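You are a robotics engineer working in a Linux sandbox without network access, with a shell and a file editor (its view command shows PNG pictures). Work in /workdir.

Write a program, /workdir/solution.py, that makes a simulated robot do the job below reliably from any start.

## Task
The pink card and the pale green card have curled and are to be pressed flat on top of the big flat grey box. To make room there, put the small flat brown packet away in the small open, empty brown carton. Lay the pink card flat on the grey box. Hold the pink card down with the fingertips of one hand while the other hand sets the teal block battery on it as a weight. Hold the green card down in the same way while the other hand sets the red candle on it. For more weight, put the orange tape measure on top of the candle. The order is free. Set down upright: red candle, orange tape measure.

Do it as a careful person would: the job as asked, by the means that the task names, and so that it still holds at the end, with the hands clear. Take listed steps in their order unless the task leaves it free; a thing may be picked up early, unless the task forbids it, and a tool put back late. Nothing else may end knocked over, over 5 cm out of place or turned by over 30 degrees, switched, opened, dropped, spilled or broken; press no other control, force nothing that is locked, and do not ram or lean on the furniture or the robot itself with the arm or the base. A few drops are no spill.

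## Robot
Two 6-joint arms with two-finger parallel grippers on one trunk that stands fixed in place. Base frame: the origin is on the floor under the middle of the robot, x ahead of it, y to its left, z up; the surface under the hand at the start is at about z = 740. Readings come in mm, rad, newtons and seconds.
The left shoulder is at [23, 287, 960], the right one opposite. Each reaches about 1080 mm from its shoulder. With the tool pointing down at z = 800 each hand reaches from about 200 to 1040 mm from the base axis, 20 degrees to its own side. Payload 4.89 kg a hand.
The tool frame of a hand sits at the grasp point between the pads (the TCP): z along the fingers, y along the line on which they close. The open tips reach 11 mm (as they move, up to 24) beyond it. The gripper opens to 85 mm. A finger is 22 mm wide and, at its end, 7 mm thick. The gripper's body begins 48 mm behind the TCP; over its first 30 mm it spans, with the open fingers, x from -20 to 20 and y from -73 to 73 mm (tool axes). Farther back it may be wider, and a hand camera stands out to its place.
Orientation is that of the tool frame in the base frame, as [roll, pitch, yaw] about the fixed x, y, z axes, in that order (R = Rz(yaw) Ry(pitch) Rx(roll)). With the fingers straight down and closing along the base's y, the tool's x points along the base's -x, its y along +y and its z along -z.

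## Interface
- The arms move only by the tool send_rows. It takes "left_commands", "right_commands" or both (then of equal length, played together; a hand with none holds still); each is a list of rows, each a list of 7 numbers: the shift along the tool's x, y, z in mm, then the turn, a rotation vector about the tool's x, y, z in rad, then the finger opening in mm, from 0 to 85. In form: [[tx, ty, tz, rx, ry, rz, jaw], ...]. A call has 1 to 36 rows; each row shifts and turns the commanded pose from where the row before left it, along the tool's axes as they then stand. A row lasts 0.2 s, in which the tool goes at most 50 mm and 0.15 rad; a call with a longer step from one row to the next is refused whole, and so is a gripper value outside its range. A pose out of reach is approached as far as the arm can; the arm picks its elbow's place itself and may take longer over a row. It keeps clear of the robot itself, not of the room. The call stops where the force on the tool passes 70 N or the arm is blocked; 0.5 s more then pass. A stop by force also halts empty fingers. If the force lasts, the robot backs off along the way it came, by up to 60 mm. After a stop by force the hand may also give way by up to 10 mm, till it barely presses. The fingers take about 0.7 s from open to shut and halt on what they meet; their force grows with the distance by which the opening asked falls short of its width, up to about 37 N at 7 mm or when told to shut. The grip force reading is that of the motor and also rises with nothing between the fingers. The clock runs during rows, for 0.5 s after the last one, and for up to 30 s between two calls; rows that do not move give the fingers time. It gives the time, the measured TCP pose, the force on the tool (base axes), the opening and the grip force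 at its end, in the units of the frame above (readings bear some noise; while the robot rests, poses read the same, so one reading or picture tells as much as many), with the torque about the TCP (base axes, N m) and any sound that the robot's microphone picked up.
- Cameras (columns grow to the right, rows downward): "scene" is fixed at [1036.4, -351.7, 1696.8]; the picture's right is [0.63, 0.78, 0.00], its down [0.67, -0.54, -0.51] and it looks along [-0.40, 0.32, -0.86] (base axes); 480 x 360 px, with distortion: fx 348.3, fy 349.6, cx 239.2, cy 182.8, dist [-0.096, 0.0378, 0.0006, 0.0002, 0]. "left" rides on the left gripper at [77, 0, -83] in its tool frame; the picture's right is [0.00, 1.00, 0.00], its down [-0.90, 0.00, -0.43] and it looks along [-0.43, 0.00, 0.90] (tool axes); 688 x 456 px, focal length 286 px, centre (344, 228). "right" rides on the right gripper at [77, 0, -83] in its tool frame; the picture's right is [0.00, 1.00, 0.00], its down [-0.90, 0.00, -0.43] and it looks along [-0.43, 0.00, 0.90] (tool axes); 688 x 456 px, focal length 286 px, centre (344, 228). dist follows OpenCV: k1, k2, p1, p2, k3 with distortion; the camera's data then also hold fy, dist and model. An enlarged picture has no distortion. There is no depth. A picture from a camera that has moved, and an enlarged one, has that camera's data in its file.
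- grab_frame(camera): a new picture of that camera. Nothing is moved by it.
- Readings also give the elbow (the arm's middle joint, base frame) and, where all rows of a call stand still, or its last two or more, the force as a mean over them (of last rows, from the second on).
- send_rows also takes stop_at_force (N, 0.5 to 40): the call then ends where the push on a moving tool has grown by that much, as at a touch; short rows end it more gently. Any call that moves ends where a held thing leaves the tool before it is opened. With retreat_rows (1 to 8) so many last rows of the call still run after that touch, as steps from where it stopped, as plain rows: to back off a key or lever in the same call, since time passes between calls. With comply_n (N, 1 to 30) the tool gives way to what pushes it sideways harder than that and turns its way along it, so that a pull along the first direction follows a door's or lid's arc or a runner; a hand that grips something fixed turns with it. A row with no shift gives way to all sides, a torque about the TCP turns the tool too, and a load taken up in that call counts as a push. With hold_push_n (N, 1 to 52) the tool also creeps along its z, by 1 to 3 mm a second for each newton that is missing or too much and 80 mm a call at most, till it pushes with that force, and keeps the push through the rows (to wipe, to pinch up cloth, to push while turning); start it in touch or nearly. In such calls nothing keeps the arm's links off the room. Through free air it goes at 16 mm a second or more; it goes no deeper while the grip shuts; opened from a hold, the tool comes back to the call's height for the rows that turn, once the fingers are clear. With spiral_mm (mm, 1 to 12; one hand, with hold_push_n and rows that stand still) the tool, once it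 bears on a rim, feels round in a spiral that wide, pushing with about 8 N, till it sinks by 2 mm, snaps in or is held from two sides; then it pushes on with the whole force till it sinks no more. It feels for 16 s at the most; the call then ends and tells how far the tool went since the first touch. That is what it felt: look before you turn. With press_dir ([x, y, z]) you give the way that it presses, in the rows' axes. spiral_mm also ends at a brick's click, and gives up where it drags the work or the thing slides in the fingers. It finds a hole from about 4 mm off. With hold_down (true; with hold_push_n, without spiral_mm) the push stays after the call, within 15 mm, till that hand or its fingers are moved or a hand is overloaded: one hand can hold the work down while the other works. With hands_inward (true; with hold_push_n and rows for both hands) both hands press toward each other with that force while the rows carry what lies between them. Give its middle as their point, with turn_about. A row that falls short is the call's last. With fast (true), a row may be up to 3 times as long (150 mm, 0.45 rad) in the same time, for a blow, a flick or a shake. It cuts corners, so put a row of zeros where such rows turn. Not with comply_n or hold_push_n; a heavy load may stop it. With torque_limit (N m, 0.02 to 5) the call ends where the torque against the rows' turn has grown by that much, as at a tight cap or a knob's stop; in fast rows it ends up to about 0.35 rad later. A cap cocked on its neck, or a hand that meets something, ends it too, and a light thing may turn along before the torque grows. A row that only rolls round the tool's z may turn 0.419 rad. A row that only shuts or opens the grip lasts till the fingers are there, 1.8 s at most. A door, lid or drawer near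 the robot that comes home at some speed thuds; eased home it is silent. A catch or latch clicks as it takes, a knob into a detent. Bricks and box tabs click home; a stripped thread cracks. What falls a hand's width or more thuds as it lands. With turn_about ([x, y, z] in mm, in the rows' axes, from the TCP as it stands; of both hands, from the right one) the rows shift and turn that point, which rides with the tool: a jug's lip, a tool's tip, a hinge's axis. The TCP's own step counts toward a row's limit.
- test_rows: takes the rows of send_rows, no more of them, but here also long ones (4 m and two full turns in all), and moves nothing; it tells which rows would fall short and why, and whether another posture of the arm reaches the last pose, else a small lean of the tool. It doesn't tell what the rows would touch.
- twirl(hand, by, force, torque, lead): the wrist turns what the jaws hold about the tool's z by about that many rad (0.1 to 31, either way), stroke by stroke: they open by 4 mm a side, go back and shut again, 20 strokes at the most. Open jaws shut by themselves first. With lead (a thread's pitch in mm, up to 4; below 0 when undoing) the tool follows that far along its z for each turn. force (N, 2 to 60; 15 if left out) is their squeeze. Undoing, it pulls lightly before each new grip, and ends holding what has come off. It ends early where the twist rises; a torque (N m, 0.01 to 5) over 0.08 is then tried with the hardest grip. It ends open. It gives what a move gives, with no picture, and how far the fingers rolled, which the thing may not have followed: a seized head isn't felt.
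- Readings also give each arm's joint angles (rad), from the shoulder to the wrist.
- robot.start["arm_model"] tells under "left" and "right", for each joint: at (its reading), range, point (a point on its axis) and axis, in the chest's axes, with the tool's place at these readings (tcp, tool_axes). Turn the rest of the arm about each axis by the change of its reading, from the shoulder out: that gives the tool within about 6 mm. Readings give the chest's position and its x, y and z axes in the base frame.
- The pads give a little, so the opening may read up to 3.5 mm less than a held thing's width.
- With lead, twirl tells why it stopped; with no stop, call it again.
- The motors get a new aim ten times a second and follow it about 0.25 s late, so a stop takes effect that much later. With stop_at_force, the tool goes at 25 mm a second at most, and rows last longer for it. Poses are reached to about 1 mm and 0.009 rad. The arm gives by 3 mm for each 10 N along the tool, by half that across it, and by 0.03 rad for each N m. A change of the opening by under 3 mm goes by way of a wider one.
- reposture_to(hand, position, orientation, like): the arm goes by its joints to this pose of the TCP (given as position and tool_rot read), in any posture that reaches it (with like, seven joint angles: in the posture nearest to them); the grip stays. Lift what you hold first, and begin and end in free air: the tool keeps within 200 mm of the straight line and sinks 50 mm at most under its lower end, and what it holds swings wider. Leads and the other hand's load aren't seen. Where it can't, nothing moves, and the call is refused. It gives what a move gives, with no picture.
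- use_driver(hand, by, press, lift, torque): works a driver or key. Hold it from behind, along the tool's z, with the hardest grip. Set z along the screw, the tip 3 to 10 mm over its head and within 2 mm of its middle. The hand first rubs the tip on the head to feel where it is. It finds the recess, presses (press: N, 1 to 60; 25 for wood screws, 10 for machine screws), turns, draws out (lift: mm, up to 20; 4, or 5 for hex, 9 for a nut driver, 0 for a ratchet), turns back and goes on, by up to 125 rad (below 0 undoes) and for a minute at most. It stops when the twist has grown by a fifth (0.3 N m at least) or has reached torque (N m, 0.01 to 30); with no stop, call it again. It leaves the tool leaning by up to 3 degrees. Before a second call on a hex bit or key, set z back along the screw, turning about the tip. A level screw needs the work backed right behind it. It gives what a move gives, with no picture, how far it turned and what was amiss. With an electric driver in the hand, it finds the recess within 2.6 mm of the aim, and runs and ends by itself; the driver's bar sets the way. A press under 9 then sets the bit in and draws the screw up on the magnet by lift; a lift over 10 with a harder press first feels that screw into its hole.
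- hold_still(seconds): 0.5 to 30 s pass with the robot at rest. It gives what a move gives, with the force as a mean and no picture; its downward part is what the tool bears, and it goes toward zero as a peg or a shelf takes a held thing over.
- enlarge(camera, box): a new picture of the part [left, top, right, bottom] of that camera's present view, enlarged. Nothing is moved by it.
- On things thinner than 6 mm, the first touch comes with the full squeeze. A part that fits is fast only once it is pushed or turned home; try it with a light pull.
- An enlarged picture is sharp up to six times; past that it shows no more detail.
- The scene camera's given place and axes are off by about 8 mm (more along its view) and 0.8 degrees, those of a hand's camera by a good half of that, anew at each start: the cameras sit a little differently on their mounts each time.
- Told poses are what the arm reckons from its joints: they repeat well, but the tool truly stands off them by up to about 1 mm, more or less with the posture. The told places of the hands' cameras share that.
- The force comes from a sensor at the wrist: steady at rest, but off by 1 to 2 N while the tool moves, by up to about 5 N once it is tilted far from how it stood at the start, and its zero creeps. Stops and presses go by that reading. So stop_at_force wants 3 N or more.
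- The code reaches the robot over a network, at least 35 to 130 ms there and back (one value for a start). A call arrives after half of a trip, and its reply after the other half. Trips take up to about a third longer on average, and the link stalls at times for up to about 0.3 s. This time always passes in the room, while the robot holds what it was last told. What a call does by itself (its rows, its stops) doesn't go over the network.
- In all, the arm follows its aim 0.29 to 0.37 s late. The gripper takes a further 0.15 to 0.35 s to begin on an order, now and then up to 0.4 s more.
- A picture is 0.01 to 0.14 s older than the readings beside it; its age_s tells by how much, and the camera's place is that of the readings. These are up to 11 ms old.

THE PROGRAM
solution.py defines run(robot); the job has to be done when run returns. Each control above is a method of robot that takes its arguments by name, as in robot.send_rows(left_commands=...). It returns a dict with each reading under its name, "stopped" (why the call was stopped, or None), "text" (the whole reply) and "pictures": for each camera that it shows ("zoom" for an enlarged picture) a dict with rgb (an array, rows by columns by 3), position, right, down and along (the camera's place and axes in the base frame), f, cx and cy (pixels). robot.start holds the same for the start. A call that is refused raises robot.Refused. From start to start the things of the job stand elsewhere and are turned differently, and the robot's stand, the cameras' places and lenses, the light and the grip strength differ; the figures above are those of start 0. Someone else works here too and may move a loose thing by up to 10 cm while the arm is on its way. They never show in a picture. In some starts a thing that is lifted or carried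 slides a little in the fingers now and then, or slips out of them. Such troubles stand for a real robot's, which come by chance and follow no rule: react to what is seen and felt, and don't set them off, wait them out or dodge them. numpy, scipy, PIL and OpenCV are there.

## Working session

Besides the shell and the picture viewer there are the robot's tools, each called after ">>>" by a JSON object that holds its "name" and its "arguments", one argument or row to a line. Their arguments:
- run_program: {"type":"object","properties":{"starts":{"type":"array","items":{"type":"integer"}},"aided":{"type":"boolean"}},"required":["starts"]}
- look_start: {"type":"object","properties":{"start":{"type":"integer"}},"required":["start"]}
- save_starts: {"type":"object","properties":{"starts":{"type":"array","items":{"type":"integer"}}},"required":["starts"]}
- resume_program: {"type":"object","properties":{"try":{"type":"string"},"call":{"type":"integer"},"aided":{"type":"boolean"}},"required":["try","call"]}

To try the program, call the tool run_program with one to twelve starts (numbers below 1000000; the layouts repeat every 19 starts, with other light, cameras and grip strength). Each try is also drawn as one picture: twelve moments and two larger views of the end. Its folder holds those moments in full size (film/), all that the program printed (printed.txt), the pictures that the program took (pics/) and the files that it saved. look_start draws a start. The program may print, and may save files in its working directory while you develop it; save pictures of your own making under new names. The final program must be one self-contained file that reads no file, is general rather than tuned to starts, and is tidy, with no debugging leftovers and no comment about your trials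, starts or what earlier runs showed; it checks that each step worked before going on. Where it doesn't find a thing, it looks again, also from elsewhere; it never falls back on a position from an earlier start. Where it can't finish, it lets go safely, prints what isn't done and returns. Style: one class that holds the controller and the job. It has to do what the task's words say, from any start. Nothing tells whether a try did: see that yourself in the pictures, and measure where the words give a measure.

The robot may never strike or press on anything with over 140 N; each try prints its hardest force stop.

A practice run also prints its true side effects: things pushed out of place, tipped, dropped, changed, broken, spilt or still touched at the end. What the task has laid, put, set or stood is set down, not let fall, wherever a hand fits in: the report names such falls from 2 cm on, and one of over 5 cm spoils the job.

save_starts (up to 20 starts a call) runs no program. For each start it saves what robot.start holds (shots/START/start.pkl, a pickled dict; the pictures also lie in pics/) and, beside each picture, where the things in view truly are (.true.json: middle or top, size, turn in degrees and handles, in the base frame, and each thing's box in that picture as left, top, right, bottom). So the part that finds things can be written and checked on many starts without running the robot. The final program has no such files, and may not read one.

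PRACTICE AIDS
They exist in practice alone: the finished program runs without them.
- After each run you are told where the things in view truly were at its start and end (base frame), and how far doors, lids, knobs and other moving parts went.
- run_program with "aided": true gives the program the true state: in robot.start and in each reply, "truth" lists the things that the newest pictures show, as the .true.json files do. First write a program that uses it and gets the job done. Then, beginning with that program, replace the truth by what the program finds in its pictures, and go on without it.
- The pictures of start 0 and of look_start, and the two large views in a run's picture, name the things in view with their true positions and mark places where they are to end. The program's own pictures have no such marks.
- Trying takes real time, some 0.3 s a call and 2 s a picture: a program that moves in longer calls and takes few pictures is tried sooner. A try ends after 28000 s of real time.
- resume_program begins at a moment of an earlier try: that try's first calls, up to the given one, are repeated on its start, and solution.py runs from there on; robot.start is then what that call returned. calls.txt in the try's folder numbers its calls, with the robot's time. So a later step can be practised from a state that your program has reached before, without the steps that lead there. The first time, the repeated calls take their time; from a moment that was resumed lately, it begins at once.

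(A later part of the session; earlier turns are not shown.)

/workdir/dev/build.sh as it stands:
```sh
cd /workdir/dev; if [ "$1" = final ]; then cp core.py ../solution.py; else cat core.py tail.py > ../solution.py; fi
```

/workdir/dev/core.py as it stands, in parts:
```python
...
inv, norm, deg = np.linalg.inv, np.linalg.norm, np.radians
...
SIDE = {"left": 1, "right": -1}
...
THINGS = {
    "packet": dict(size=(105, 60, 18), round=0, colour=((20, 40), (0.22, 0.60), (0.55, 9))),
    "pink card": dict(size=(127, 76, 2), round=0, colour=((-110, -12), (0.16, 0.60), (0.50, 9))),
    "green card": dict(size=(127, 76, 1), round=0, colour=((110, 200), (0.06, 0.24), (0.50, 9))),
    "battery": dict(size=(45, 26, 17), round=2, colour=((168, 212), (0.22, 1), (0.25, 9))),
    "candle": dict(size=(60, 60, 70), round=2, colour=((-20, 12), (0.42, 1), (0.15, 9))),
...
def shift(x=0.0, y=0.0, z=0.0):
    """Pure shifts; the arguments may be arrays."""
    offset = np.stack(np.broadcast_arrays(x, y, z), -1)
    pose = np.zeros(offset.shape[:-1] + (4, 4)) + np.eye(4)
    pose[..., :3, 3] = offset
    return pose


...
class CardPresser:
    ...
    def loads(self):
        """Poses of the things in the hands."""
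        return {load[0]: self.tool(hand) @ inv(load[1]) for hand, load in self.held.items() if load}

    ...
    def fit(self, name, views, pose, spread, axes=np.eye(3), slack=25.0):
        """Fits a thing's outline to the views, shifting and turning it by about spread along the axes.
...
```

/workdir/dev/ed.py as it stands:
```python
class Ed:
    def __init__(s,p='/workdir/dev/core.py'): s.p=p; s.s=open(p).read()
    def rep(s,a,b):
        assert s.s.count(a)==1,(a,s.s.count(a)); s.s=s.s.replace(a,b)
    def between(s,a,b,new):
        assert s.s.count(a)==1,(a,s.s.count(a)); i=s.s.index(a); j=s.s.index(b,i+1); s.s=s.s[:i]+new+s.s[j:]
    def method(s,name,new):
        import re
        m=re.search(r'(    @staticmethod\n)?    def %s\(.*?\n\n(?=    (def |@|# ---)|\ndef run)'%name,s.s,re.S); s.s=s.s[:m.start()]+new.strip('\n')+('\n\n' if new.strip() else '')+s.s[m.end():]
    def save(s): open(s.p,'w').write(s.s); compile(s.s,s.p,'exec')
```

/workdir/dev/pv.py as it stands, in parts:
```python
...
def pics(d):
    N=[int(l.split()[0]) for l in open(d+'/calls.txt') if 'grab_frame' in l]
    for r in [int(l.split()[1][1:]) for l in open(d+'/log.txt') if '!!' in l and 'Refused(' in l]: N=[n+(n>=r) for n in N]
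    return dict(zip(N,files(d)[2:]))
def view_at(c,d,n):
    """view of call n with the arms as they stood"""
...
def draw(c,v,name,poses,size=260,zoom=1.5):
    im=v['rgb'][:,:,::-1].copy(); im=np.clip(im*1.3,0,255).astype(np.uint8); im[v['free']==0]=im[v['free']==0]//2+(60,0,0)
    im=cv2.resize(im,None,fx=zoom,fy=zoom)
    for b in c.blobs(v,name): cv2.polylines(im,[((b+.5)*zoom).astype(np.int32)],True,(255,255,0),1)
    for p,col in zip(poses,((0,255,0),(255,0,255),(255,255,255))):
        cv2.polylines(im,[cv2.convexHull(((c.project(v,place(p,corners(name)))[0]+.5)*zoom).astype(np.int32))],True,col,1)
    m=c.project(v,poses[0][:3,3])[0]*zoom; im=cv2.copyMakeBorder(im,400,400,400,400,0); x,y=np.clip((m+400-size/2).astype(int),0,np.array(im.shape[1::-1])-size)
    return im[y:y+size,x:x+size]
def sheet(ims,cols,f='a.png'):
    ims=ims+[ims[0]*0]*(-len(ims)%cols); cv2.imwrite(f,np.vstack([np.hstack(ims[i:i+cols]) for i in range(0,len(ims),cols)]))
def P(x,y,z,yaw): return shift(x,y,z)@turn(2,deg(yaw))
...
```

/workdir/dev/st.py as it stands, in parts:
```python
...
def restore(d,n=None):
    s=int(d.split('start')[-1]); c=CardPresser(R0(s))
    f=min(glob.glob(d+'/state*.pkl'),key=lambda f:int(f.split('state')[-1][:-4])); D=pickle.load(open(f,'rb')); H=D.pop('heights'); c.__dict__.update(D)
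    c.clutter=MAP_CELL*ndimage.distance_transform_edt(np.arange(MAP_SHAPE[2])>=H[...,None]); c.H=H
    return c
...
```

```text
truly, at the start (base frame, mm): flat packet middle [643.0, 370.0, 839.0], turned -79.0 degrees; small brown carton inside top [560.0, 40.0, 744.0], turned 0.0 degrees; index card middle [435.0, 300.0, 852.0], turned 0.0 degrees; box of napkin rings middle [702.0, 382.0, 785.0], turned 11.0 degrees; teal nine volt battery middle [420.0, 760.0, 748.0], turned -90.0 degrees; green index card middle [776.0, 325.0, 830.0], turned -79.0 degrees; red pillar candle middle [753.0, 811.0, 775.0], turned -63.0 degrees; orange tape measure middle [713.0, 152.0, 774.0], turned 11.0 degrees; small brown carton left flap middle [496.0, 40.0, 885.0], turned to 100.1 degrees (shut 0.0, open 150.0); sewing machine hand wheel middle [615.0, 791.0, 980.0], turned to -0.0 degrees (shut 0.0, open 360.0); computer tower middle [627.0, -212.0, 928.0], turned -89.0 degrees; small brown carton middle [560.0, 40.0, 790.0], turned 0.0 degrees; sewing machine bobbin winder middle [590.0, 862.0, 1043.0], slid to 0.0 (shut 0.0, open 12.0); small white box front flap middle [350.0, 609.0, 864.0], turned to 92.0 degrees (shut 0.0, open 150.0); sewing machine stitch dial middle [537.0, 873.0, 980.0], turned to 0.0 degrees (shut 0.0, open 144.0); sewing machine reverse button middle [547.0, 831.0, 875.0], slid to -0.0 (shut 0.0, open 3.0)
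truly, at the end (base frame, mm): flat packet middle [560.0, 44.0, 775.0], turned 180.0 degrees; small brown carton inside top [560.0, 40.0, 744.0], turned 0.0 degrees; index card middle [639.0, 398.0, 831.0], turned -2.0 degrees; box of napkin rings middle [702.0, 382.0, 785.0], turned 11.0 degrees; teal nine volt battery middle [651.0, 399.0, 841.0], turned 178.0 degrees; green index card middle [776.0, 326.0, 830.0], turned -79.0 degrees; red pillar candle middle [774.0, 335.0, 866.0], turned 98.0 degrees; orange tape measure middle [774.0, 336.0, 935.0], turned 25.0 degrees; small white box front flap middle [350.0, 609.0, 864.0], turned to 92.0 degrees (shut 0.0, open 150.0); computer tower middle [627.0, -212.0, 928.0], turned -89.0 degrees; sewing machine hand wheel middle [615.0, 791.0, 980.0], turned to -0.0 degrees (shut 0.0, open 360.0)
truly, parts that move: small brown carton left flap turns from 0 (shut) to 150 (open) degrees: 100.1 at the start, 100.1 to 100.1 on the way, 100.1 at the end; sewing machine hand wheel turns from 0 (shut) to 360 (open) degrees: -0 at the start, -0 to -0 on the way, -0 at the end; sewing machine bobbin winder slides from 0 (shut) to 12 (open) mm: 0 at the start, 0 to 0 on the way, 0 at the end; small white box front flap turns from 0 (shut) to 150 (open) degrees: 92 at the start, 92 to 92 on the way, 92 at the end; sewing machine stitch dial turns from 0 (shut) to 144 (open) degrees: 0 at the start, 0 to 0 on the way, 0 at the end; sewing machine reverse button slides from 0 (shut) to 3 (open) mm: -0 at the start, -0 to -0 on the way, -0 at the end; sewing machine winder spindle turns from 0 (shut) to 360 (open) degrees: -0 at the start, -0 to -0 on the way, -0 at the end; computer tower disc tray slides from 0 (shut) to 140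 (open) mm: 0 at the start, 0 to 0 on the way, 0 at the end
The job is done.

start 124: the program ran to its end; ended at 378 s after 172 calls; force stops 0; side effects: none; picture: runs/019_start124/film.png
truly, at the start (base frame, mm): flat packet middle [690.0, 35.0, 839.0], turned -77.0 degrees; small brown carton inside top [610.0, -260.0, 744.0], turned 0.0 degrees; index card middle [485.0, 0.0, 852.0], turned 0.0 degrees; box of napkin rings middle [748.0, 49.0, 785.0], turned 13.0 degrees; teal nine volt battery middle [470.0, 460.0, 748.0], turned -90.0 degrees; green index card middle [824.0, -5.0, 830.0], turned -77.0 degrees; red pillar candle middle [842.0, 314.0, 775.0], turned 41.0 degrees; orange tape measure middle [853.0, -175.0, 774.0], turned 159.0 degrees; small brown carton left flap middle [546.0, -260.0, 885.0], turned to 100.1 degrees (shut 0.0, open 150.0); sewing machine hand wheel middle [665.0, 491.0, 980.0], turned to -0.0 degrees (shut 0.0, open 360.0); small white box front flap middle [400.0, 309.0, 864.0], turned to 92.0 degrees (shut 0.0, open 150.0); computer tower disc tray middle [526.0, -515.0, 1064.0], slid to 0.0 (shut 0.0, open 140.0); sewing machine winder spindle middle [640.0, 554.0, 1046.0], turned to -0.0 degrees (shut 0.0, open 360.0); sewing machine bobbin winder middle [640.0, 562.0, 1043.0], slid to 0.0 (shut 0.0, open 12.0); small white box middle [445.0, 315.0, 782.0], turned -82.0 degrees; sewing machine stitch dial middle [587.0, 573.0, 980.0], turned to 0.0 degrees (shut 0.0, open 144.0)
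truly, at the end (base frame, mm): flat packet middle [613.0, -286.0, 775.0], turned 180.0 degrees; index card middle [686.0, 92.0, 831.0], turned 13.0 degrees; box of napkin rings middle [748.0, 49.0, 785.0], turned 13.0 degrees; teal nine volt battery middle [698.0, 97.0, 841.0], turned -136.0 degrees; green index card middle [825.0, -5.0, 830.0], turned -77.0 degrees; red pillar candle middle [821.0, 8.0, 866.0], turned -141.0 degrees; orange tape measure middle [821.0, 6.0, 935.0], turned 178.0 degrees; sewing machine winder spindle middle [640.0, 554.0, 1046.0], turned to -0.0 degrees (shut 0.0, open 360.0); sewing machine bobbin winder middle [640.0, 562.0, 1043.0], slid to 0.0 (shut 0.0, open 12.0); sewing machine stitch dial middle [587.0, 573.0, 980.0], turned to 0.0 degrees (shut 0.0, open 144.0); sewing machine hand wheel middle [665.0, 491.0, 980.0], turned to -0.0 degrees (shut 0.0, open 360.0); computer tower disc tray middle [526.0, -515.0, 1064.0], slid to 0.0 (shut 0.0, open 140.0); sewing machine reverse button middle [597.0, 531.0, 875.0], slid to -0.0 (shut 0.0, open 3.0); sewing machine start and stop button middle [594.0, 576.0, 875.0], slid to -0.0 (shut 0.0, open 3.0); computer tower power button middle [467.0, -516.0, 920.0], slid to -0.0 (shut 0.0, open 3.0); small white box front flap middle [400.0, 309.0, 864.0], turned to 92.0 degrees (shut 0.0, open 150.0)
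truly, parts that move: small brown carton left flap turns from 0 (shut) to 150 (open) degrees: 100.1 at the start, 100.1 to 100.1 on the way, 100.1 at the end; sewing machine hand wheel turns from 0 (shut) to 360 (open) degrees: -0 at the start, -0 to -0 on the way, -0 at the end; small white box front flap turns from 0 (shut) to 150 (open) degrees: 92 at the start, 92 to 92 on the way, 92 at the end; computer tower disc tray slides from 0 (shut) to 140 (open) mm: 0 at the start, 0 to 0 on the way, 0 at the end; sewing machine winder spindle turns from 0 (shut) to 360 (open) degrees: -0 at the start, -0 to -0 on the way, -0 at the end; sewing machine bobbin winder slides from 0 (shut) to 12 (open) mm: 0 at the start, 0 to 0 on the way, 0 at the end; sewing machine stitch dial turns from 0 (shut) to 144 (open) degrees: 0 at the start, 0 to 0 on the way, 0 at the end; computer tower eject button slides from 0 (shut) to 3 (open) mm: -0 at the start, -0 to -0 on the way, -0 at the end
The job is done.

start 125: the program ran to its end; ended at 641 s after 266 calls; force stops 0; side effects: none; picture: runs/019_start125/film.png
truly, at the start (base frame, mm): flat packet middle [813.0, 127.0, 839.0], turned -94.0 degrees; small brown carton inside top [560.0, -360.0, 744.0], turned 0.0 degrees; index card middle [435.0, -100.0, 852.0], turned 0.0 degrees; box of napkin rings middle [873.0, 123.0, 785.0], turned -4.0 degrees; teal nine volt battery middle [420.0, 360.0, 748.0], turned -90.0 degrees; green index card middle [930.0, 49.0, 830.0], turned -94.0 degrees; red pillar candle middle [770.0, 365.0, 775.0], turned -42.0 degrees; orange tape measure middle [575.0, -163.0, 774.0], turned 159.0 degrees; sewing machine winder spindle middle [590.0, 454.0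, 1046.0], turned to -0.0 degrees (shut 0.0, open 360.0); sewing machine bobbin winder middle [590.0, 462.0, 1043.0], slid to 0.0 (shut 0.0, open 12.0); sewing machine hand wheel middle [615.0, 391.0, 980.0], turned to -0.0 degrees (shut 0.0, open 360.0); sewing machine stitch dial middle [537.0, 473.0, 980.0], turned to 0.0 degrees (shut 0.0, open 144.0); small brown carton left flap middle [496.0, -360.0, 885.0], turned to 100.1 degrees (shut 0.0, open 150.0); sewing machine reverse button middle [547.0, 431.0, 875.0], slid to -0.0 (shut 0.0, open 3.0); small brown carton middle [560.0, -360.0, 790.0], turned 0.0 degrees; sewing machine start and stop button middle [544.0, 476.0, 875.0], slid to -0.0 (shut 0.0, open 3.0)
truly, at the end (base frame, mm): flat packet middle [560.0, -394.0, 775.0], turned 0.0 degrees; index card middle [824.0, 134.0, 831.0], turned 39.0 degrees; box of napkin rings middle [873.0, 123.0, 785.0], turned -4.0 degrees; teal nine volt battery middle [833.0, 141.0, 841.0], turned -125.0 degrees; green index card middle [931.0, 49.0, 830.0], turned -94.0 degrees; red pillar candle middle [932.0, 61.0, 866.0], turned -154.0 degrees; orange tape measure middle [932.0, 62.0, 935.0], turned -35.0 degrees; sewing machine winder spindle middle [590.0, 454.0, 1046.0], turned to -0.0 degrees (shut 0.0, open 360.0); sewing machine bobbin winder middle [590.0, 462.0, 1043.0], slid to 0.0 (shut 0.0, open 12.0); computer tower disc tray middle [476.0, -615.0, 1064.0], slid to 0.0 (shut 0.0, open 140.0); computer tower eject button middle [419.0, -671.0, 1042.0], slid to -0.0 (shut 0.0, open 3.0); sewing machine hand wheel middle [615.0, 391.0, 980.0], turned to -0.0 degrees (shut 0.0, open 360.0); computer tower power button middle [417.0, -616.0, 920.0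], slid to -0.0 (shut 0.0, open 3.0); small brown carton left flap middle [495.0, -360.0, 885.0], turned to 100.1 degrees (shut 0.0, open 150.0); sewing machine middle [594.0, 596.0, 908.0], turned -86.0 degrees; computer tower middle [627.0, -612.0, 928.0], turned -89.0 degrees
truly, parts that move: sewing machine winder spindle turns from 0 (shut) to 360 (open) degrees: -0 at the start, -0 to -0 on the way, -0 at the end; sewing machine bobbin winder slides from 0 (shut) to 12 (open) mm: 0 at the start, 0 to 0 on the way, 0 at the end; sewing machine hand wheel turns from 0 (shut) to 360 (open) degrees: -0 at the start, -0 to -0 on the way, -0 at the end; sewing machine stitch dial turns from 0 (shut) to 144 (open) degrees: 0 at the start, 0 to 0 on the way, 0 at the end; small brown carton left flap turns from 0 (shut) to 150 (open) degrees: 100.1 at the start, 100.1 to 100.1 on the way, 100.1 at the end; sewing machine reverse button slides from 0 (shut) to 3 (open) mm: -0 at the start, -0 to -0 on the way, -0 at the end; sewing machine start and stop button slides from 0 (shut) to 3 (open) mm: -0 at the start, -0 to -0 on the way, -0 at the end; sewing machine power switch slides from 0 (shut) to 14 (open) mm: 0 at the start, 0 to 0 on the way, 0 at the end
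the packet slipped out of the fingers
the pink card slipped out of the fingers
the battery slipped out of the fingers
the right arm did not arrive: it fell short
The job is done.

start 128: the program ran to its end; ended at 352 s after 156 calls; force stops 0; side effects: none; picture: runs/019_start128/film.png
truly, at the start (base frame, mm): flat packet middle [715.0, -269.0, 839.0], turned 99.0 degrees; small brown carton inside top [510.0, -610.0, 744.0], turned 0.0 degrees; index card middle [385.0, -350.0, 852.0], turned 0.0 degrees; box of napkin rings middle [656.0, -279.0, 785.0], turned -171.0 degrees; teal nine volt battery middle [370.0, 110.0, 748.0], turned -90.0 degrees; green index card middle [584.0, -220.0, 830.0], turned 99.0 degrees; red pillar candle middle [725.0, 139.0, 775.0], turned 151.0 degrees; orange tape measure middle [705.0, -577.0, 774.0], turned -15.0 degrees; sewing machine hand wheel middle [565.0, 141.0, 980.0], turned to -0.0 degrees (shut 0.0, open 360.0); sewing machine winder spindle middle [540.0, 204.0, 1046.0], turned to -0.0 degrees (shut 0.0, open 360.0); sewing machine bobbin winder middle [540.0, 212.0, 1043.0], slid to 0.0 (shut 0.0, open 12.0); sewing machine stitch dial middle [487.0, 223.0, 980.0], turned to 0.0 degrees (shut 0.0, open 144.0); sewing machine reverse button middle [497.0, 181.0, 875.0], slid to -0.0 (shut 0.0, open 3.0); small white box front flap middle [300.0, -41.0, 864.0], turned to 92.0 degrees (shut 0.0, open 150.0); sewing machine start and stop button middle [494.0, 226.0, 875.0], slid to -0.0 (shut 0.0, open 3.0); sewing machine power switch middle [522.0, 145.0, 825.0], slid to 0.0 (shut 0.0, open 14.0)
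truly, at the end (base frame, mm): flat packet middle [510.0, -614.0, 775.0], turned 180.0 degrees; small brown carton inside top [510.0, -610.0, 744.0], turned 0.0 degrees; index card middle [603.0, -338.0, 831.0], turned 4.0 degrees; box of napkin rings middle [656.0, -279.0, 785.0], turned -171.0 degrees; teal nine volt battery middle [586.0, -338.0, 841.0], turned -26.0 degrees; green index card middle [584.0, -220.0, 830.0], turned 99.0 degrees; red pillar candle middle [584.0, -230.0, 866.0], turned -170.0 degrees; orange tape measure middle [583.0, -228.0, 935.0], turned 24.0 degrees; small brown carton left flap middle [446.0, -610.0, 885.0], turned to 100.1 degrees (shut 0.0, open 150.0); recipe tin lid middle [395.0, -350.0, 843.0], turned to -0.0 degrees (shut 0.0, open 100.0); sewing machine bobbin winder middle [540.0, 212.0, 1043.0], slid to 0.0 (shut 0.0, open 12.0); sewing machine winder spindle middle [540.0, 204.0, 1046.0], turned to -0.0 degrees (shut 0.0, open 360.0); sewing machine presser foot lever middle [556.0, 544.0, 930.0], turned to 0.0 degrees (shut 0.0, open 50.0); recipe tin middle [400.0, -350.0, 790.0], turned -90.0 degrees; small brown carton middle [510.0, -610.0, 790.0], turned 0.0 degrees; green shaker bottle middle [399.0, 700.0, 931.0], turned -80.0 degrees
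truly, parts that move: sewing machine hand wheel turns from 0 (shut) to 360 (open) degrees: -0 at the start, -0 to -0 on the way, -0 at the end; sewing machine winder spindle turns from 0 (shut) to 360 (open) degrees: -0 at the start, -0 to -0 on the way, -0 at the end; sewing machine bobbin winder slides from 0 (shut) to 12 (open) mm: 0 at the start, 0 to 0 on the way, 0 at the end; sewing machine stitch dial turns from 0 (shut) to 144 (open) degrees: 0 at the start, 0 to 0 on the way, 0 at the end; sewing machine reverse button slides from 0 (shut) to 3 (open) mm: -0 at the start, -0 to -0 on the way, -0 at the end; small white box front flap turns from 0 (shut) to 150 (open) degrees: 92 at the start, 92 to 92 on the way, 92 at the end; sewing machine start and stop button slides from 0 (shut) to 3 (open) mm: -0 at the start, -0 to -0 on the way, -0 at the end; sewing machine power switch slides from 0 (shut) to 14 (open) mm: 0 at the start, 0 to 0 on the way, 0 at the end
The job is done.

start 130: the program ran to its end; ended at 414 s after 155 calls; force stops 0; side effects: none; picture: runs/019_start130/film.png
truly, at the start (base frame, mm): flat packet middle [810.0, 52.0, 839.0], turned 87.0 degrees; small brown carton inside top [510.0, -410.0, 744.0], turned 0.0 degrees; index card middle [385.0, -150.0, 852.0], turned 0.0 degrees; box of napkin rings middle [750.0, 55.0, 785.0], turned 177.0 degrees; teal nine volt battery middle [370.0, 310.0, 748.0], turned -90.0 degrees; green index card middle [692.0, 128.0, 830.0], turned 87.0 degrees; red pillar candle middle [632.0, 265.0, 775.0], turned 156.0 degrees; orange tape measure middle [525.0, -167.0, 774.0], turned -84.0 degrees; sewing machine hand wheel middle [565.0, 341.0, 980.0], turned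 to -0.0 degrees (shut 0.0, open 360.0); sewing machine winder spindle middle [540.0, 404.0, 1046.0], turned to -0.0 degrees (shut 0.0, open 360.0); sewing machine bobbin winder middle [540.0, 412.0, 1043.0], slid to 0.0 (shut 0.0, open 12.0); sewing machine stitch dial middle [487.0, 423.0, 980.0], turned to 0.0 degrees (shut 0.0, open 144.0); sewing machine reverse button middle [497.0, 381.0, 875.0], slid to -0.0 (shut 0.0, open 3.0); sewing machine start and stop button middle [494.0, 426.0, 875.0], slid to -0.0 (shut 0.0, open 3.0); sewing machine power switch middle [522.0, 345.0, 825.0], slid to 0.0 (shut 0.0, open 14.0); small white box front flap middle [300.0, 159.0, 864.0], turned to 92.0 degrees (shut 0.0, open 150.0)
truly, at the end (base frame, mm): flat packet middle [510.0, -440.0, 775.0], turned 0.0 degrees; small brown carton inside top [510.0, -410.0, 744.0], turned 0.0 degrees; index card middle [687.0, 4.0, 831.0], turned -23.0 degrees; box of napkin rings middle [750.0, 55.0, 785.0], turned 177.0 degrees; teal nine volt battery middle [701.0, -1.0, 841.0], turned 82.0 degrees; green index card middle [691.0, 128.0, 830.0], turned 87.0 degrees; red pillar candle middle [692.0, 140.0, 866.0], turned 138.0 degrees; orange tape measure middle [692.0, 137.0, 935.0], turned -167.0 degrees; sewing machine winder spindle middle [540.0, 404.0, 1046.0], turned to -0.0 degrees (shut 0.0, open 360.0); sewing machine bobbin winder middle [540.0, 412.0, 1043.0], slid to 0.0 (shut 0.0, open 12.0); computer tower disc tray middle [426.0, -665.0, 1064.0], slid to 0.0 (shut 0.0, open 140.0); sewing machine stitch dial middle [487.0, 423.0, 980.0], turned to 0.0 degrees (shut 0.0, open 144.0); sewing machine hand wheel middle [565.0, 341.0, 980.0], turned to -0.0 degrees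 (shut 0.0, open 360.0); small brown carton left flap middle [445.0, -410.0, 885.0], turned to 100.1 degrees (shut 0.0, open 150.0); sewing machine start and stop button middle [494.0, 426.0, 875.0], slid to -0.0 (shut 0.0, open 3.0); sewing machine reverse button middle [497.0, 381.0, 875.0], slid to -0.0 (shut 0.0, open 3.0)
truly, parts that move: sewing machine hand wheel turns from 0 (shut) to 360 (open) degrees: -0 at the start, -0 to -0 on the way, -0 at the end; sewing machine winder spindle turns from 0 (shut) to 360 (open) degrees: -0 at the start, -0 to -0 on the way, -0 at the end; sewing machine bobbin winder slides from 0 (shut) to 12 (open) mm: 0 at the start, 0 to 0 on the way, 0 at the end; sewing machine stitch dial turns from 0 (shut) to 144 (open) degrees: 0 at the start, 0 to 0 on the way, 0 at the end; sewing machine reverse button slides from 0 (shut) to 3 (open) mm: -0 at the start, -0 to -0 on the way, -0 at the end; sewing machine start and stop button slides from 0 (shut) to 3 (open) mm: -0 at the start, -0 to -0 on the way, -0 at the end; sewing machine power switch slides from 0 (shut) to 14 (open) mm: 0 at the start, 0 to 0 on the way, 0 at the end; small white box front flap turns from 0 (shut) to 150 (open) degrees: 92 at the start, 92 to 92 on the way, 92 at the end
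The job is done.

start 131: the program ran to its end; ended at 366 s after 154 calls; force stops 0; side effects: none; picture: runs/019_start131/film.png
truly, at the start (base frame, mm): flat packet middle [611.0, -62.0, 839.0], turned -87.0 degrees; small brown carton inside top [560.0, -360.0, 744.0], turned 0.0 degrees; index card middle [435.0, -100.0, 852.0], turned 0.0 degrees; box of napkin rings middle [671.0, -59.0, 785.0], turned 3.0 degrees; teal nine volt battery middle [420.0, 360.0, 748.0], turned -90.0 degrees; green index card middle [736.0, -126.0, 830.0], turned -87.0 degrees; red pillar candle middle [539.0, 290.0, 775.0], turned -85.0 degrees; orange tape measure middle [811.0, -245.0, 774.0], turned 63.0 degrees; sewing machine hand wheel middle [615.0, 391.0, 980.0], turned to -0.0 degrees (shut 0.0, open 360.0); sewing machine winder spindle middle [590.0, 454.0, 1046.0], turned to -0.0 degrees (shut 0.0, open 360.0); small brown carton left flap middle [496.0, -360.0, 885.0], turned to 100.1 degrees (shut 0.0, open 150.0); sewing machine bobbin winder middle [590.0, 462.0, 1043.0], slid to 0.0 (shut 0.0, open 12.0); sewing machine stitch dial middle [537.0, 473.0, 980.0], turned to 0.0 degrees (shut 0.0, open 144.0); small white box front flap middle [350.0, 209.0, 864.0], turned to 92.0 degrees (shut 0.0, open 150.0); sewing machine reverse button middle [547.0, 431.0, 875.0], slid to -0.0 (shut 0.0, open 3.0); sewing machine power switch middle [572.0, 395.0, 825.0], slid to 0.0 (shut 0.0, open 14.0)
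truly, at the end (base frame, mm): flat packet middle [560.0, -391.0, 775.0], turned 0.0 degrees; index card middle [617.0, -4.0, 831.0], turned 17.0 degrees; box of napkin rings middle [671.0, -59.0, 785.0], turned 3.0 degrees; teal nine volt battery middle [629.0, 1.0, 841.0], turned -163.0 degrees; green index card middle [737.0, -126.0, 830.0], turned -87.0 degrees; red pillar candle middle [736.0, -115.0, 866.0], turned 98.0 degrees; orange tape measure middle [737.0, -115.0, 935.0], turned 79.0 degrees; sewing machine winder spindle middle [590.0, 454.0, 1046.0], turned to -0.0 degrees (shut 0.0, open 360.0); sewing machine bobbin winder middle [590.0, 462.0, 1043.0], slid to 0.0 (shut 0.0, open 12.0); computer tower disc tray middle [476.0, -615.0, 1064.0], slid to 0.0 (shut 0.0, open 140.0); sewing machine stitch dial middle [537.0, 473.0, 980.0], turned to 0.0 degrees (shut 0.0, open 144.0); computer tower eject button middle [419.0, -671.0, 1042.0], slid to -0.0 (shut 0.0, open 3.0); sewing machine hand wheel middle [615.0, 391.0, 980.0], turned to -0.0 degrees (shut 0.0, open 360.0); computer tower power button middle [417.0, -616.0, 920.0], slid to -0.0 (shut 0.0, open 3.0); sewing machine start and stop button middle [544.0, 476.0, 875.0], slid to -0.0 (shut 0.0, open 3.0); sewing machine reverse button middle [547.0, 431.0, 875.0], slid to -0.0 (shut 0.0, open 3.0)
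truly, parts that move: sewing machine hand wheel turns from 0 (shut) to 360 (open) degrees: -0 at the start, -0 to -0 on the way, -0 at the end; sewing machine winder spindle turns from 0 (shut) to 360 (open) degrees: -0 at the start, -0 to -0 on the way, -0 at the end; small brown carton left flap turns from 0 (shut) to 150 (open) degrees: 100.1 at the start, 100.1 to 100.1 on the way, 100.1 at the end; sewing machine bobbin winder slides from 0 (shut) to 12 (open) mm: 0 at the start, 0 to 0 on the way, 0 at the end; sewing machine stitch dial turns from 0 (shut) to 144 (open) degrees: 0 at the start, 0 to 0 on the way, 0 at the end; small white box front flap turns from 0 (shut) to 150 (open) degrees: 92 at the start, 92 to 92 on the way, 92 at the end; sewing machine reverse button slides from 0 (shut) to 3 (open) mm: -0 at the start, -0 to -0 on the way, -0 at the end; sewing machine power switch slides from 0 (shut) to 14 (open) mm: 0 at the start, 0 to 0 on the way, 0 at the end
The job is done.
```

```bash
cd /workdir; grep -c "leant" runs/019_*/texts.txt; cd dev; grep -n -B14 -A8 "met something" ../runs/019_start119/log.txt | cut -c1-200 | sed -e 's/ F\[[^]]*\]//' -e 's/; the commanded.*//' ; echo; grep -B8 -A3 "fell short" ../runs/019_start125/log.txt | cut -c1-200| sed -e 's/ F\[[^]]*\]//'
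```

```text
runs/019_start114/texts.txt:0
runs/019_start115/texts.txt:0
runs/019_start117/texts.txt:0
runs/019_start118/texts.txt:0
runs/019_start119/texts.txt:0
runs/019_start120/texts.txt:0
runs/019_start122/texts.txt:0
runs/019_start124/texts.txt:0
runs/019_start125/texts.txt:0
runs/019_start128/texts.txt:0
runs/019_start130/texts.txt:0
runs/019_start131/texts.txt:0
144- 379.3 #164     make_way left A
145- 389.8 #166    =travel right <[868.8, -170.1, 956.0] y88 z[-0.0, 0.0, -1.0]> gap 60.5 q[0.14 0.94 0.65 1.6  1.57 1.75]
146- 389.8 #168     =track tape measure True <[870.4, -171.4, 863.9] y86 z[-0.0, 0.0, 1.0]> [0.38]
147- 389.8 #168    =settle 0.66
148- 396.8 #171    =set_jaw 20.00 right <[870.9, -172.1, 878.4] y86 z[0.0, -0.0, -1.0]> gap 36.5
149- 398.6 #172   carry right . .
150- 401.3 #173    =travel right <[750.1, -125.9, 994.8] y87 z[-0.01, 0.0, -1.0]> gap 33.9 q[0.22 0.64 1.1  1.73 1.57 1.84]
151- 405.2 #174      =travel left <[639.2, 66.4, 1066.6] y-60 z[0.35, -0.61, -0.71]> gap 85.0 q[0.14 0.21 1.86 2.63 0.98 2.41]
152- 405.2 #174     =watch left
153- 405.2 #176     =check_grasp <[749.4, -124.9, 980.1] y87 z[0.01, -0.0, 1.0]> [-0.01]
154- 405.2 #176     =track candle True <[749.8, -124.5, 865.8] y12 z[0.0, -0.0, 1.0]> [0.39]
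155- 405.2 #176    =settle 0.43
156- 406.6 #178      stop: stopped in row 4 (right hand): the force on the tool changed by as much as was asked
157- 408.1 #178   =touch_down 38.60 right <[749.8, -125.8, 987.9] y87 z[0.0, -0.0, -1.0]> gap 33.9
158: 409.0 #179   !! top_candle RuntimeError('the tape measure met something on its way down') 
159- 409.0 #179 work_on tape measure . 2
160- 409.0 #179  put_back right
161- 409.0 #179   carry right . .
162- 409.0 #180       stop: stopped in row 9 (right hand): the held thing left the tool
163- 413.1 #181     =set_jaw 35.00 right <[870.2, -171.8, 963.3] y87 z[0.0, -0.0, -1.0]> gap 35.2
164- 413.1 #181     !! travel RuntimeError('the tape measure slipped out of the fingers') 
165- 413.1 #181  find tape measure
166- 415.2 #182    =travel right <[767.8, -178.6, 1011.0] y90 z[-0.01, 0.0, -1.0]> gap 85.0 q[0.15 0.62 1.08 1.7  1.57 1.72]

 439.2 #178      stop: stopped in row 11 (left hand): the force on the tool changed by as much as was asked; the commanded pose now lies on the row's line, as far along as the tool got | []
 442.0 #178   =touch_down 0.91 left <[834.3, 142.8, 863.0] y55 z[-0.01, -0.0, -1.0]> gap 25.9
 443.4 #179   =set_jaw 50.90 left <[834.1, 142.6, 863.2] y55 z[-0.0, 0.0, -1.0]> gap 50.8
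 446.6 #183   =track battery True <[833.7, 140.9, 838.5] y54 z[0.0, 0.0, 1.0]> [1.06]
 446.6 #183   =track pink card True <[825.5, 135.6, 831.0] y39 z[0.0, 0.0, 1.0]> [0.56]
 446.6 #183 work_on candle . 0
 446.6 #183  weight_card candle
 446.6 #183   take candle .
 456.0 #184     !! travel RuntimeError('the right arm did not arrive: it fell short') 
 456.0 #184 work_on candle . 1
 456.0 #184  find candle
 458.2 #185    =travel left <[769.2, 316.9, 1037.6] y90 z[0.0, -0.0, -1.0]> gap 85.0 q[-0.04  0.53  1.16  1.7   1.57 -1.62]
```

View /workdir/runs/019_start125/film.png

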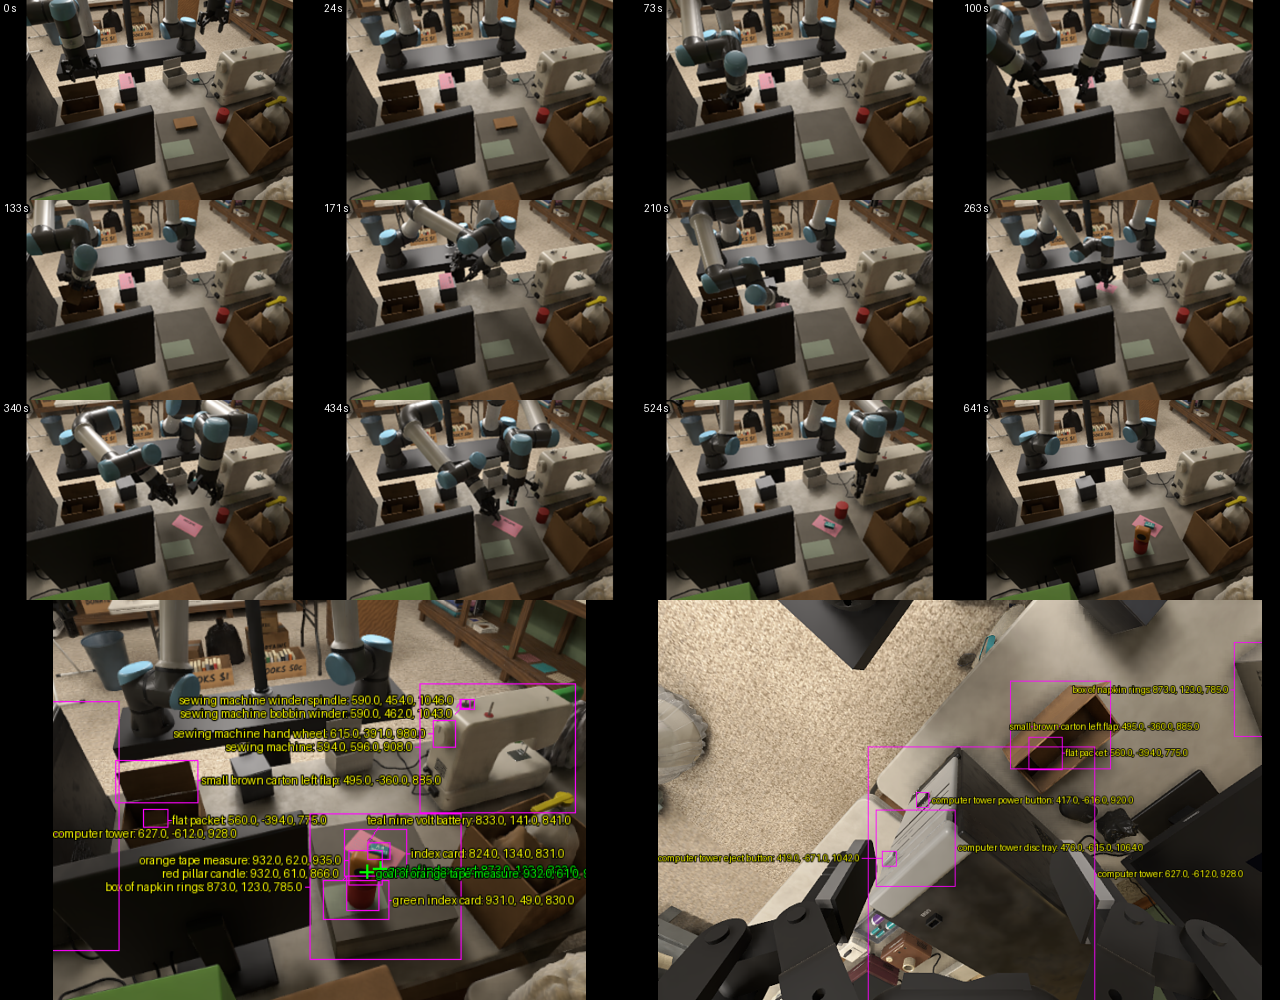

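```bash
cd /workdir/dev; export OMP_NUM_THREADS=1; cat > q119.py <<'E'
from pv import *
d='../runs/019_start119'; c=restore(d); name='tape measure'
V=[view_at(c,d,n) for n in (175,176)]
c.at={'candle':P(749.8,-124.5,865.8,0)}
tool=c.tool('right'); p0=P(749.4,-124.9,980.1,87); ims=[]
for dz in (0,-12,-24,-36):
    for spread in ((1, 2, 1, 0, 0, 0),(10, 2, 25, 0, 0, 0),(10, 2, 25, 0, 0.3, 0)):
        m,p=c.fit(name,V,shift(z=dz)@p0,spread,tool[:3,:3],15.); print(dz,spread,round(m,2),p[:3,3].round(1),p[:3,2].round(2))
for v in V: ims.append(draw(c,v,name,[p0,p],600))
sheet(ims,2)
E
python q119.py; grep -h "=check_grasp" ../runs/019_*/log.txt ../runs/017_*/log.txt | sed -e 's/.*\[\(.*\)\]$/\1/' | sort -n | head -30 | tr '\n' ' '
```

```text
0 (1, 2, 1, 0, 0, 0) -0.06 [ 749.5 -125.2  980.3] [ 0. -0.  1.]
0 (10, 2, 25, 0, 0, 0) -0.05 [ 749.3 -127.2  968.6] [ 0. -0.  1.]
0 (10, 2, 25, 0, 0.3, 0) 0.0 [ 749.1 -129.   965.2] [-0.01 -0.18  0.98]
-12 (1, 2, 1, 0, 0, 0) -0.05 [ 749.4 -125.3  968.3] [ 0. -0.  1.]
-12 (10, 2, 25, 0, 0, 0) -0.03 [ 749.2 -128.   967.2] [ 0. -0.  1.]
-12 (10, 2, 25, 0, 0.3, 0) -0.08 [ 749.3 -126.5  962.7] [-0.   -0.06  1.  ]
-24 (1, 2, 1, 0, 0, 0) -0.02 [ 749.1 -124.9  956. ] [ 0. -0.  1.]
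-24 (10, 2, 25, 0, 0, 0) 0.5 [ 749.2 -126.8  940.8] [ 0. -0.  1.]
-24 (10, 2, 25, 0, 0.3, 0) 0.52 [ 749.2 -127.2  940.5] [-0.   -0.03  1.  ]
-36 (1, 2, 1, 0, 0, 0) 0.48 [ 748.8 -125.1  943.6] [ 0. -0.  1.]
-36 (10, 2, 25, 0, 0, 0) 0.5 [ 749.2 -126.7  940.8] [ 0. -0.  1.]
-36 (10, 2, 25, 0, 0.3, 0) 0.53 [ 749.3 -127.2  940.4] [-0.   -0.03  1.  ]
-0.01 0.03 0.08 0.09 0.10 0.10 0.10 0.11 0.11 0.11 0.11 0.11 0.11 0.12 0.12 0.12 0.12 0.12 0.13 0.13 0.14 0.14 0.14 0.14 0.14 0.15 0.15 0.15 0.15 0.16 
```

```bash
cd /workdir/dev; export OMP_NUM_THREADS=1; python - <<'E'
from ed import Ed
e=Ed()
e.rep('''        for spread, margin in (((1, 2, 1, 0, 0, 0), 0.1), ((10, 2, 25, 0, 0, 0), 0.07), ((10, 2, 25, 0, 0.3, 0), 0.12)):
            merit, pose = self.fit(name, views, tool @ inv(grasp), spread, tool[:3, :3], 15.0)
''','''        firm, slid, swung = (1, 2, 1, 0, 0, 0), (10, 2, 25, 0, 0, 0), (10, 2, 25, 0, 0.3, 0)
        for spread, sunk, margin in ((firm, 0, 0.1), (slid, 0, 0.07), (swung, 0, 0.12), (slid, 0.4, 0.15)):
            start = shift(z=-sunk * THINGS[name]["size"][2]) @ tool @ inv(grasp)
            merit, pose = self.fit(name, views, start, spread, tool[:3, :3], 15.0)
''')
e.save()
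E
cat > cg.py <<'E'
# replay check_grasp on logged runs: does the 'sunk' hypothesis win where it should not?
from pv import *
import sys
for d in sorted(glob.glob('../runs/019_*')):
    c=restore(d); L=open(d+'/log.txt').read().split('\n'); name=None; PIC=pics(d)
    for l in L:
        m=re.search(r'work_on (.*) \. \d',l)
        if m: name=m[1]
        m=re.search(r'#(\d+) +=check_grasp <(\[.*?\]) y(-?\d+) z(\[.*?\])> \[(.*)\]',l)
        if m and name in('candle','tape measure','battery') and json.loads(m[4])[2]>.99:
            n=int(m[1])
            if n not in PIC or n-1 not in PIC: continue
            V=[view_at(c,d,k) for k in (n-1,n)]; p=P(*json.loads(m[2]),int(m[3]))
            h=min(SIDE,key=lambda h:norm(c.tool(h)[:3,3]-p[:3,3])); tool=c.tool(h); c.at={}
            a=c.fit(name,V,p,(1,2,1,0,0,0),tool[:3,:3],15.)[0]
            b,q=c.fit(name,V,shift(z=-.4*THINGS[name]['size'][2])@p,(10,2,25,0,0,0),tool[:3,:3],15.)
            print(d[-3:],n,name[:3],'%.2f %.2f dz %.0f'%(a,b,q[2,3]-p[2,3]),'WIN' if b>max(a,0)+.15 else '',end=' | ')
    print()
E
python cg.py
```

```text
114 125 bat 0.08 0.10 dz -5  | 114 152 can 0.10 -0.02 dz -20  | 114 172 tap 0.35 0.35 dz 0  | 
115 114 bat 0.15 0.17 dz -6  | 115 139 can 0.14 0.14 dz -5  | 115 159 tap 0.31 -0.07 dz -18  | 
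117 91 bat 0.38 0.40 dz -7  | 117 118 can 0.17 0.18 dz -1  | 117 137 tap 0.24 0.24 dz 1  | 
118 115 bat 0.50 0.50 dz -0  | 118 139 bat 0.11 0.11 dz -6  | 118 166 can 0.19 0.19 dz 1  | 118 200 tap 0.28 0.28 dz 0  | 
119 92 bat 0.40 0.44 dz 0  | 119 117 can 0.14 0.14 dz -2  | 119 154 tap 0.43 0.43 dz -1  | 119 176 tap -0.06 0.50 dz -39 WIN | 119 198 tap 0.30 0.31 dz -1  | 
120 109 bat 0.14 0.18 dz -7  | 120 134 can 0.17 0.17 dz -4  | 120 154 tap 0.45 0.45 dz -0  | 120 158 tap 0.32 0.34 dz 1  | 
122 89 bat 0.15 0.17 dz -6  | 122 118 can 0.28 0.28 dz -1  | 122 139 tap 0.29 0.30 dz -0  | 
124 94 bat 0.37 0.37 dz -5  | 124 120 can 0.19 0.20 dz -2  | 124 150 tap 0.30 0.30 dz -4  | 124 158 tap 0.39 0.38 dz 0  | 
125 175 bat 0.48 0.48 dz 0  | 125 201 can 0.36 0.36 dz -0  | 125 204 can 0.37 0.37 dz 0  | 125 231 can 0.27 0.27 dz -2  | 125 252 tap 0.11 0.11 dz -0  | 
128 96 bat 0.40 0.36 dz -14  | 128 123 can 0.12 -0.07 dz -27  | 128 142 tap 0.23 0.27 dz -3  | 
130 94 bat 0.45 0.47 dz -2  | 130 121 can 0.23 0.23 dz -0  | 130 141 tap 0.28 0.29 dz -1  | 
131 93 bat 0.12 0.12 dz -4  | 131 120 can 0.15 0.16 dz -2  | 131 140 tap 0.33 0.30 dz -1  | 
```

```bash
cd /workdir/dev; cp core.py core_v10.py; bash build.sh; awk 'length>120' core.py
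```

```text
(no output)
```

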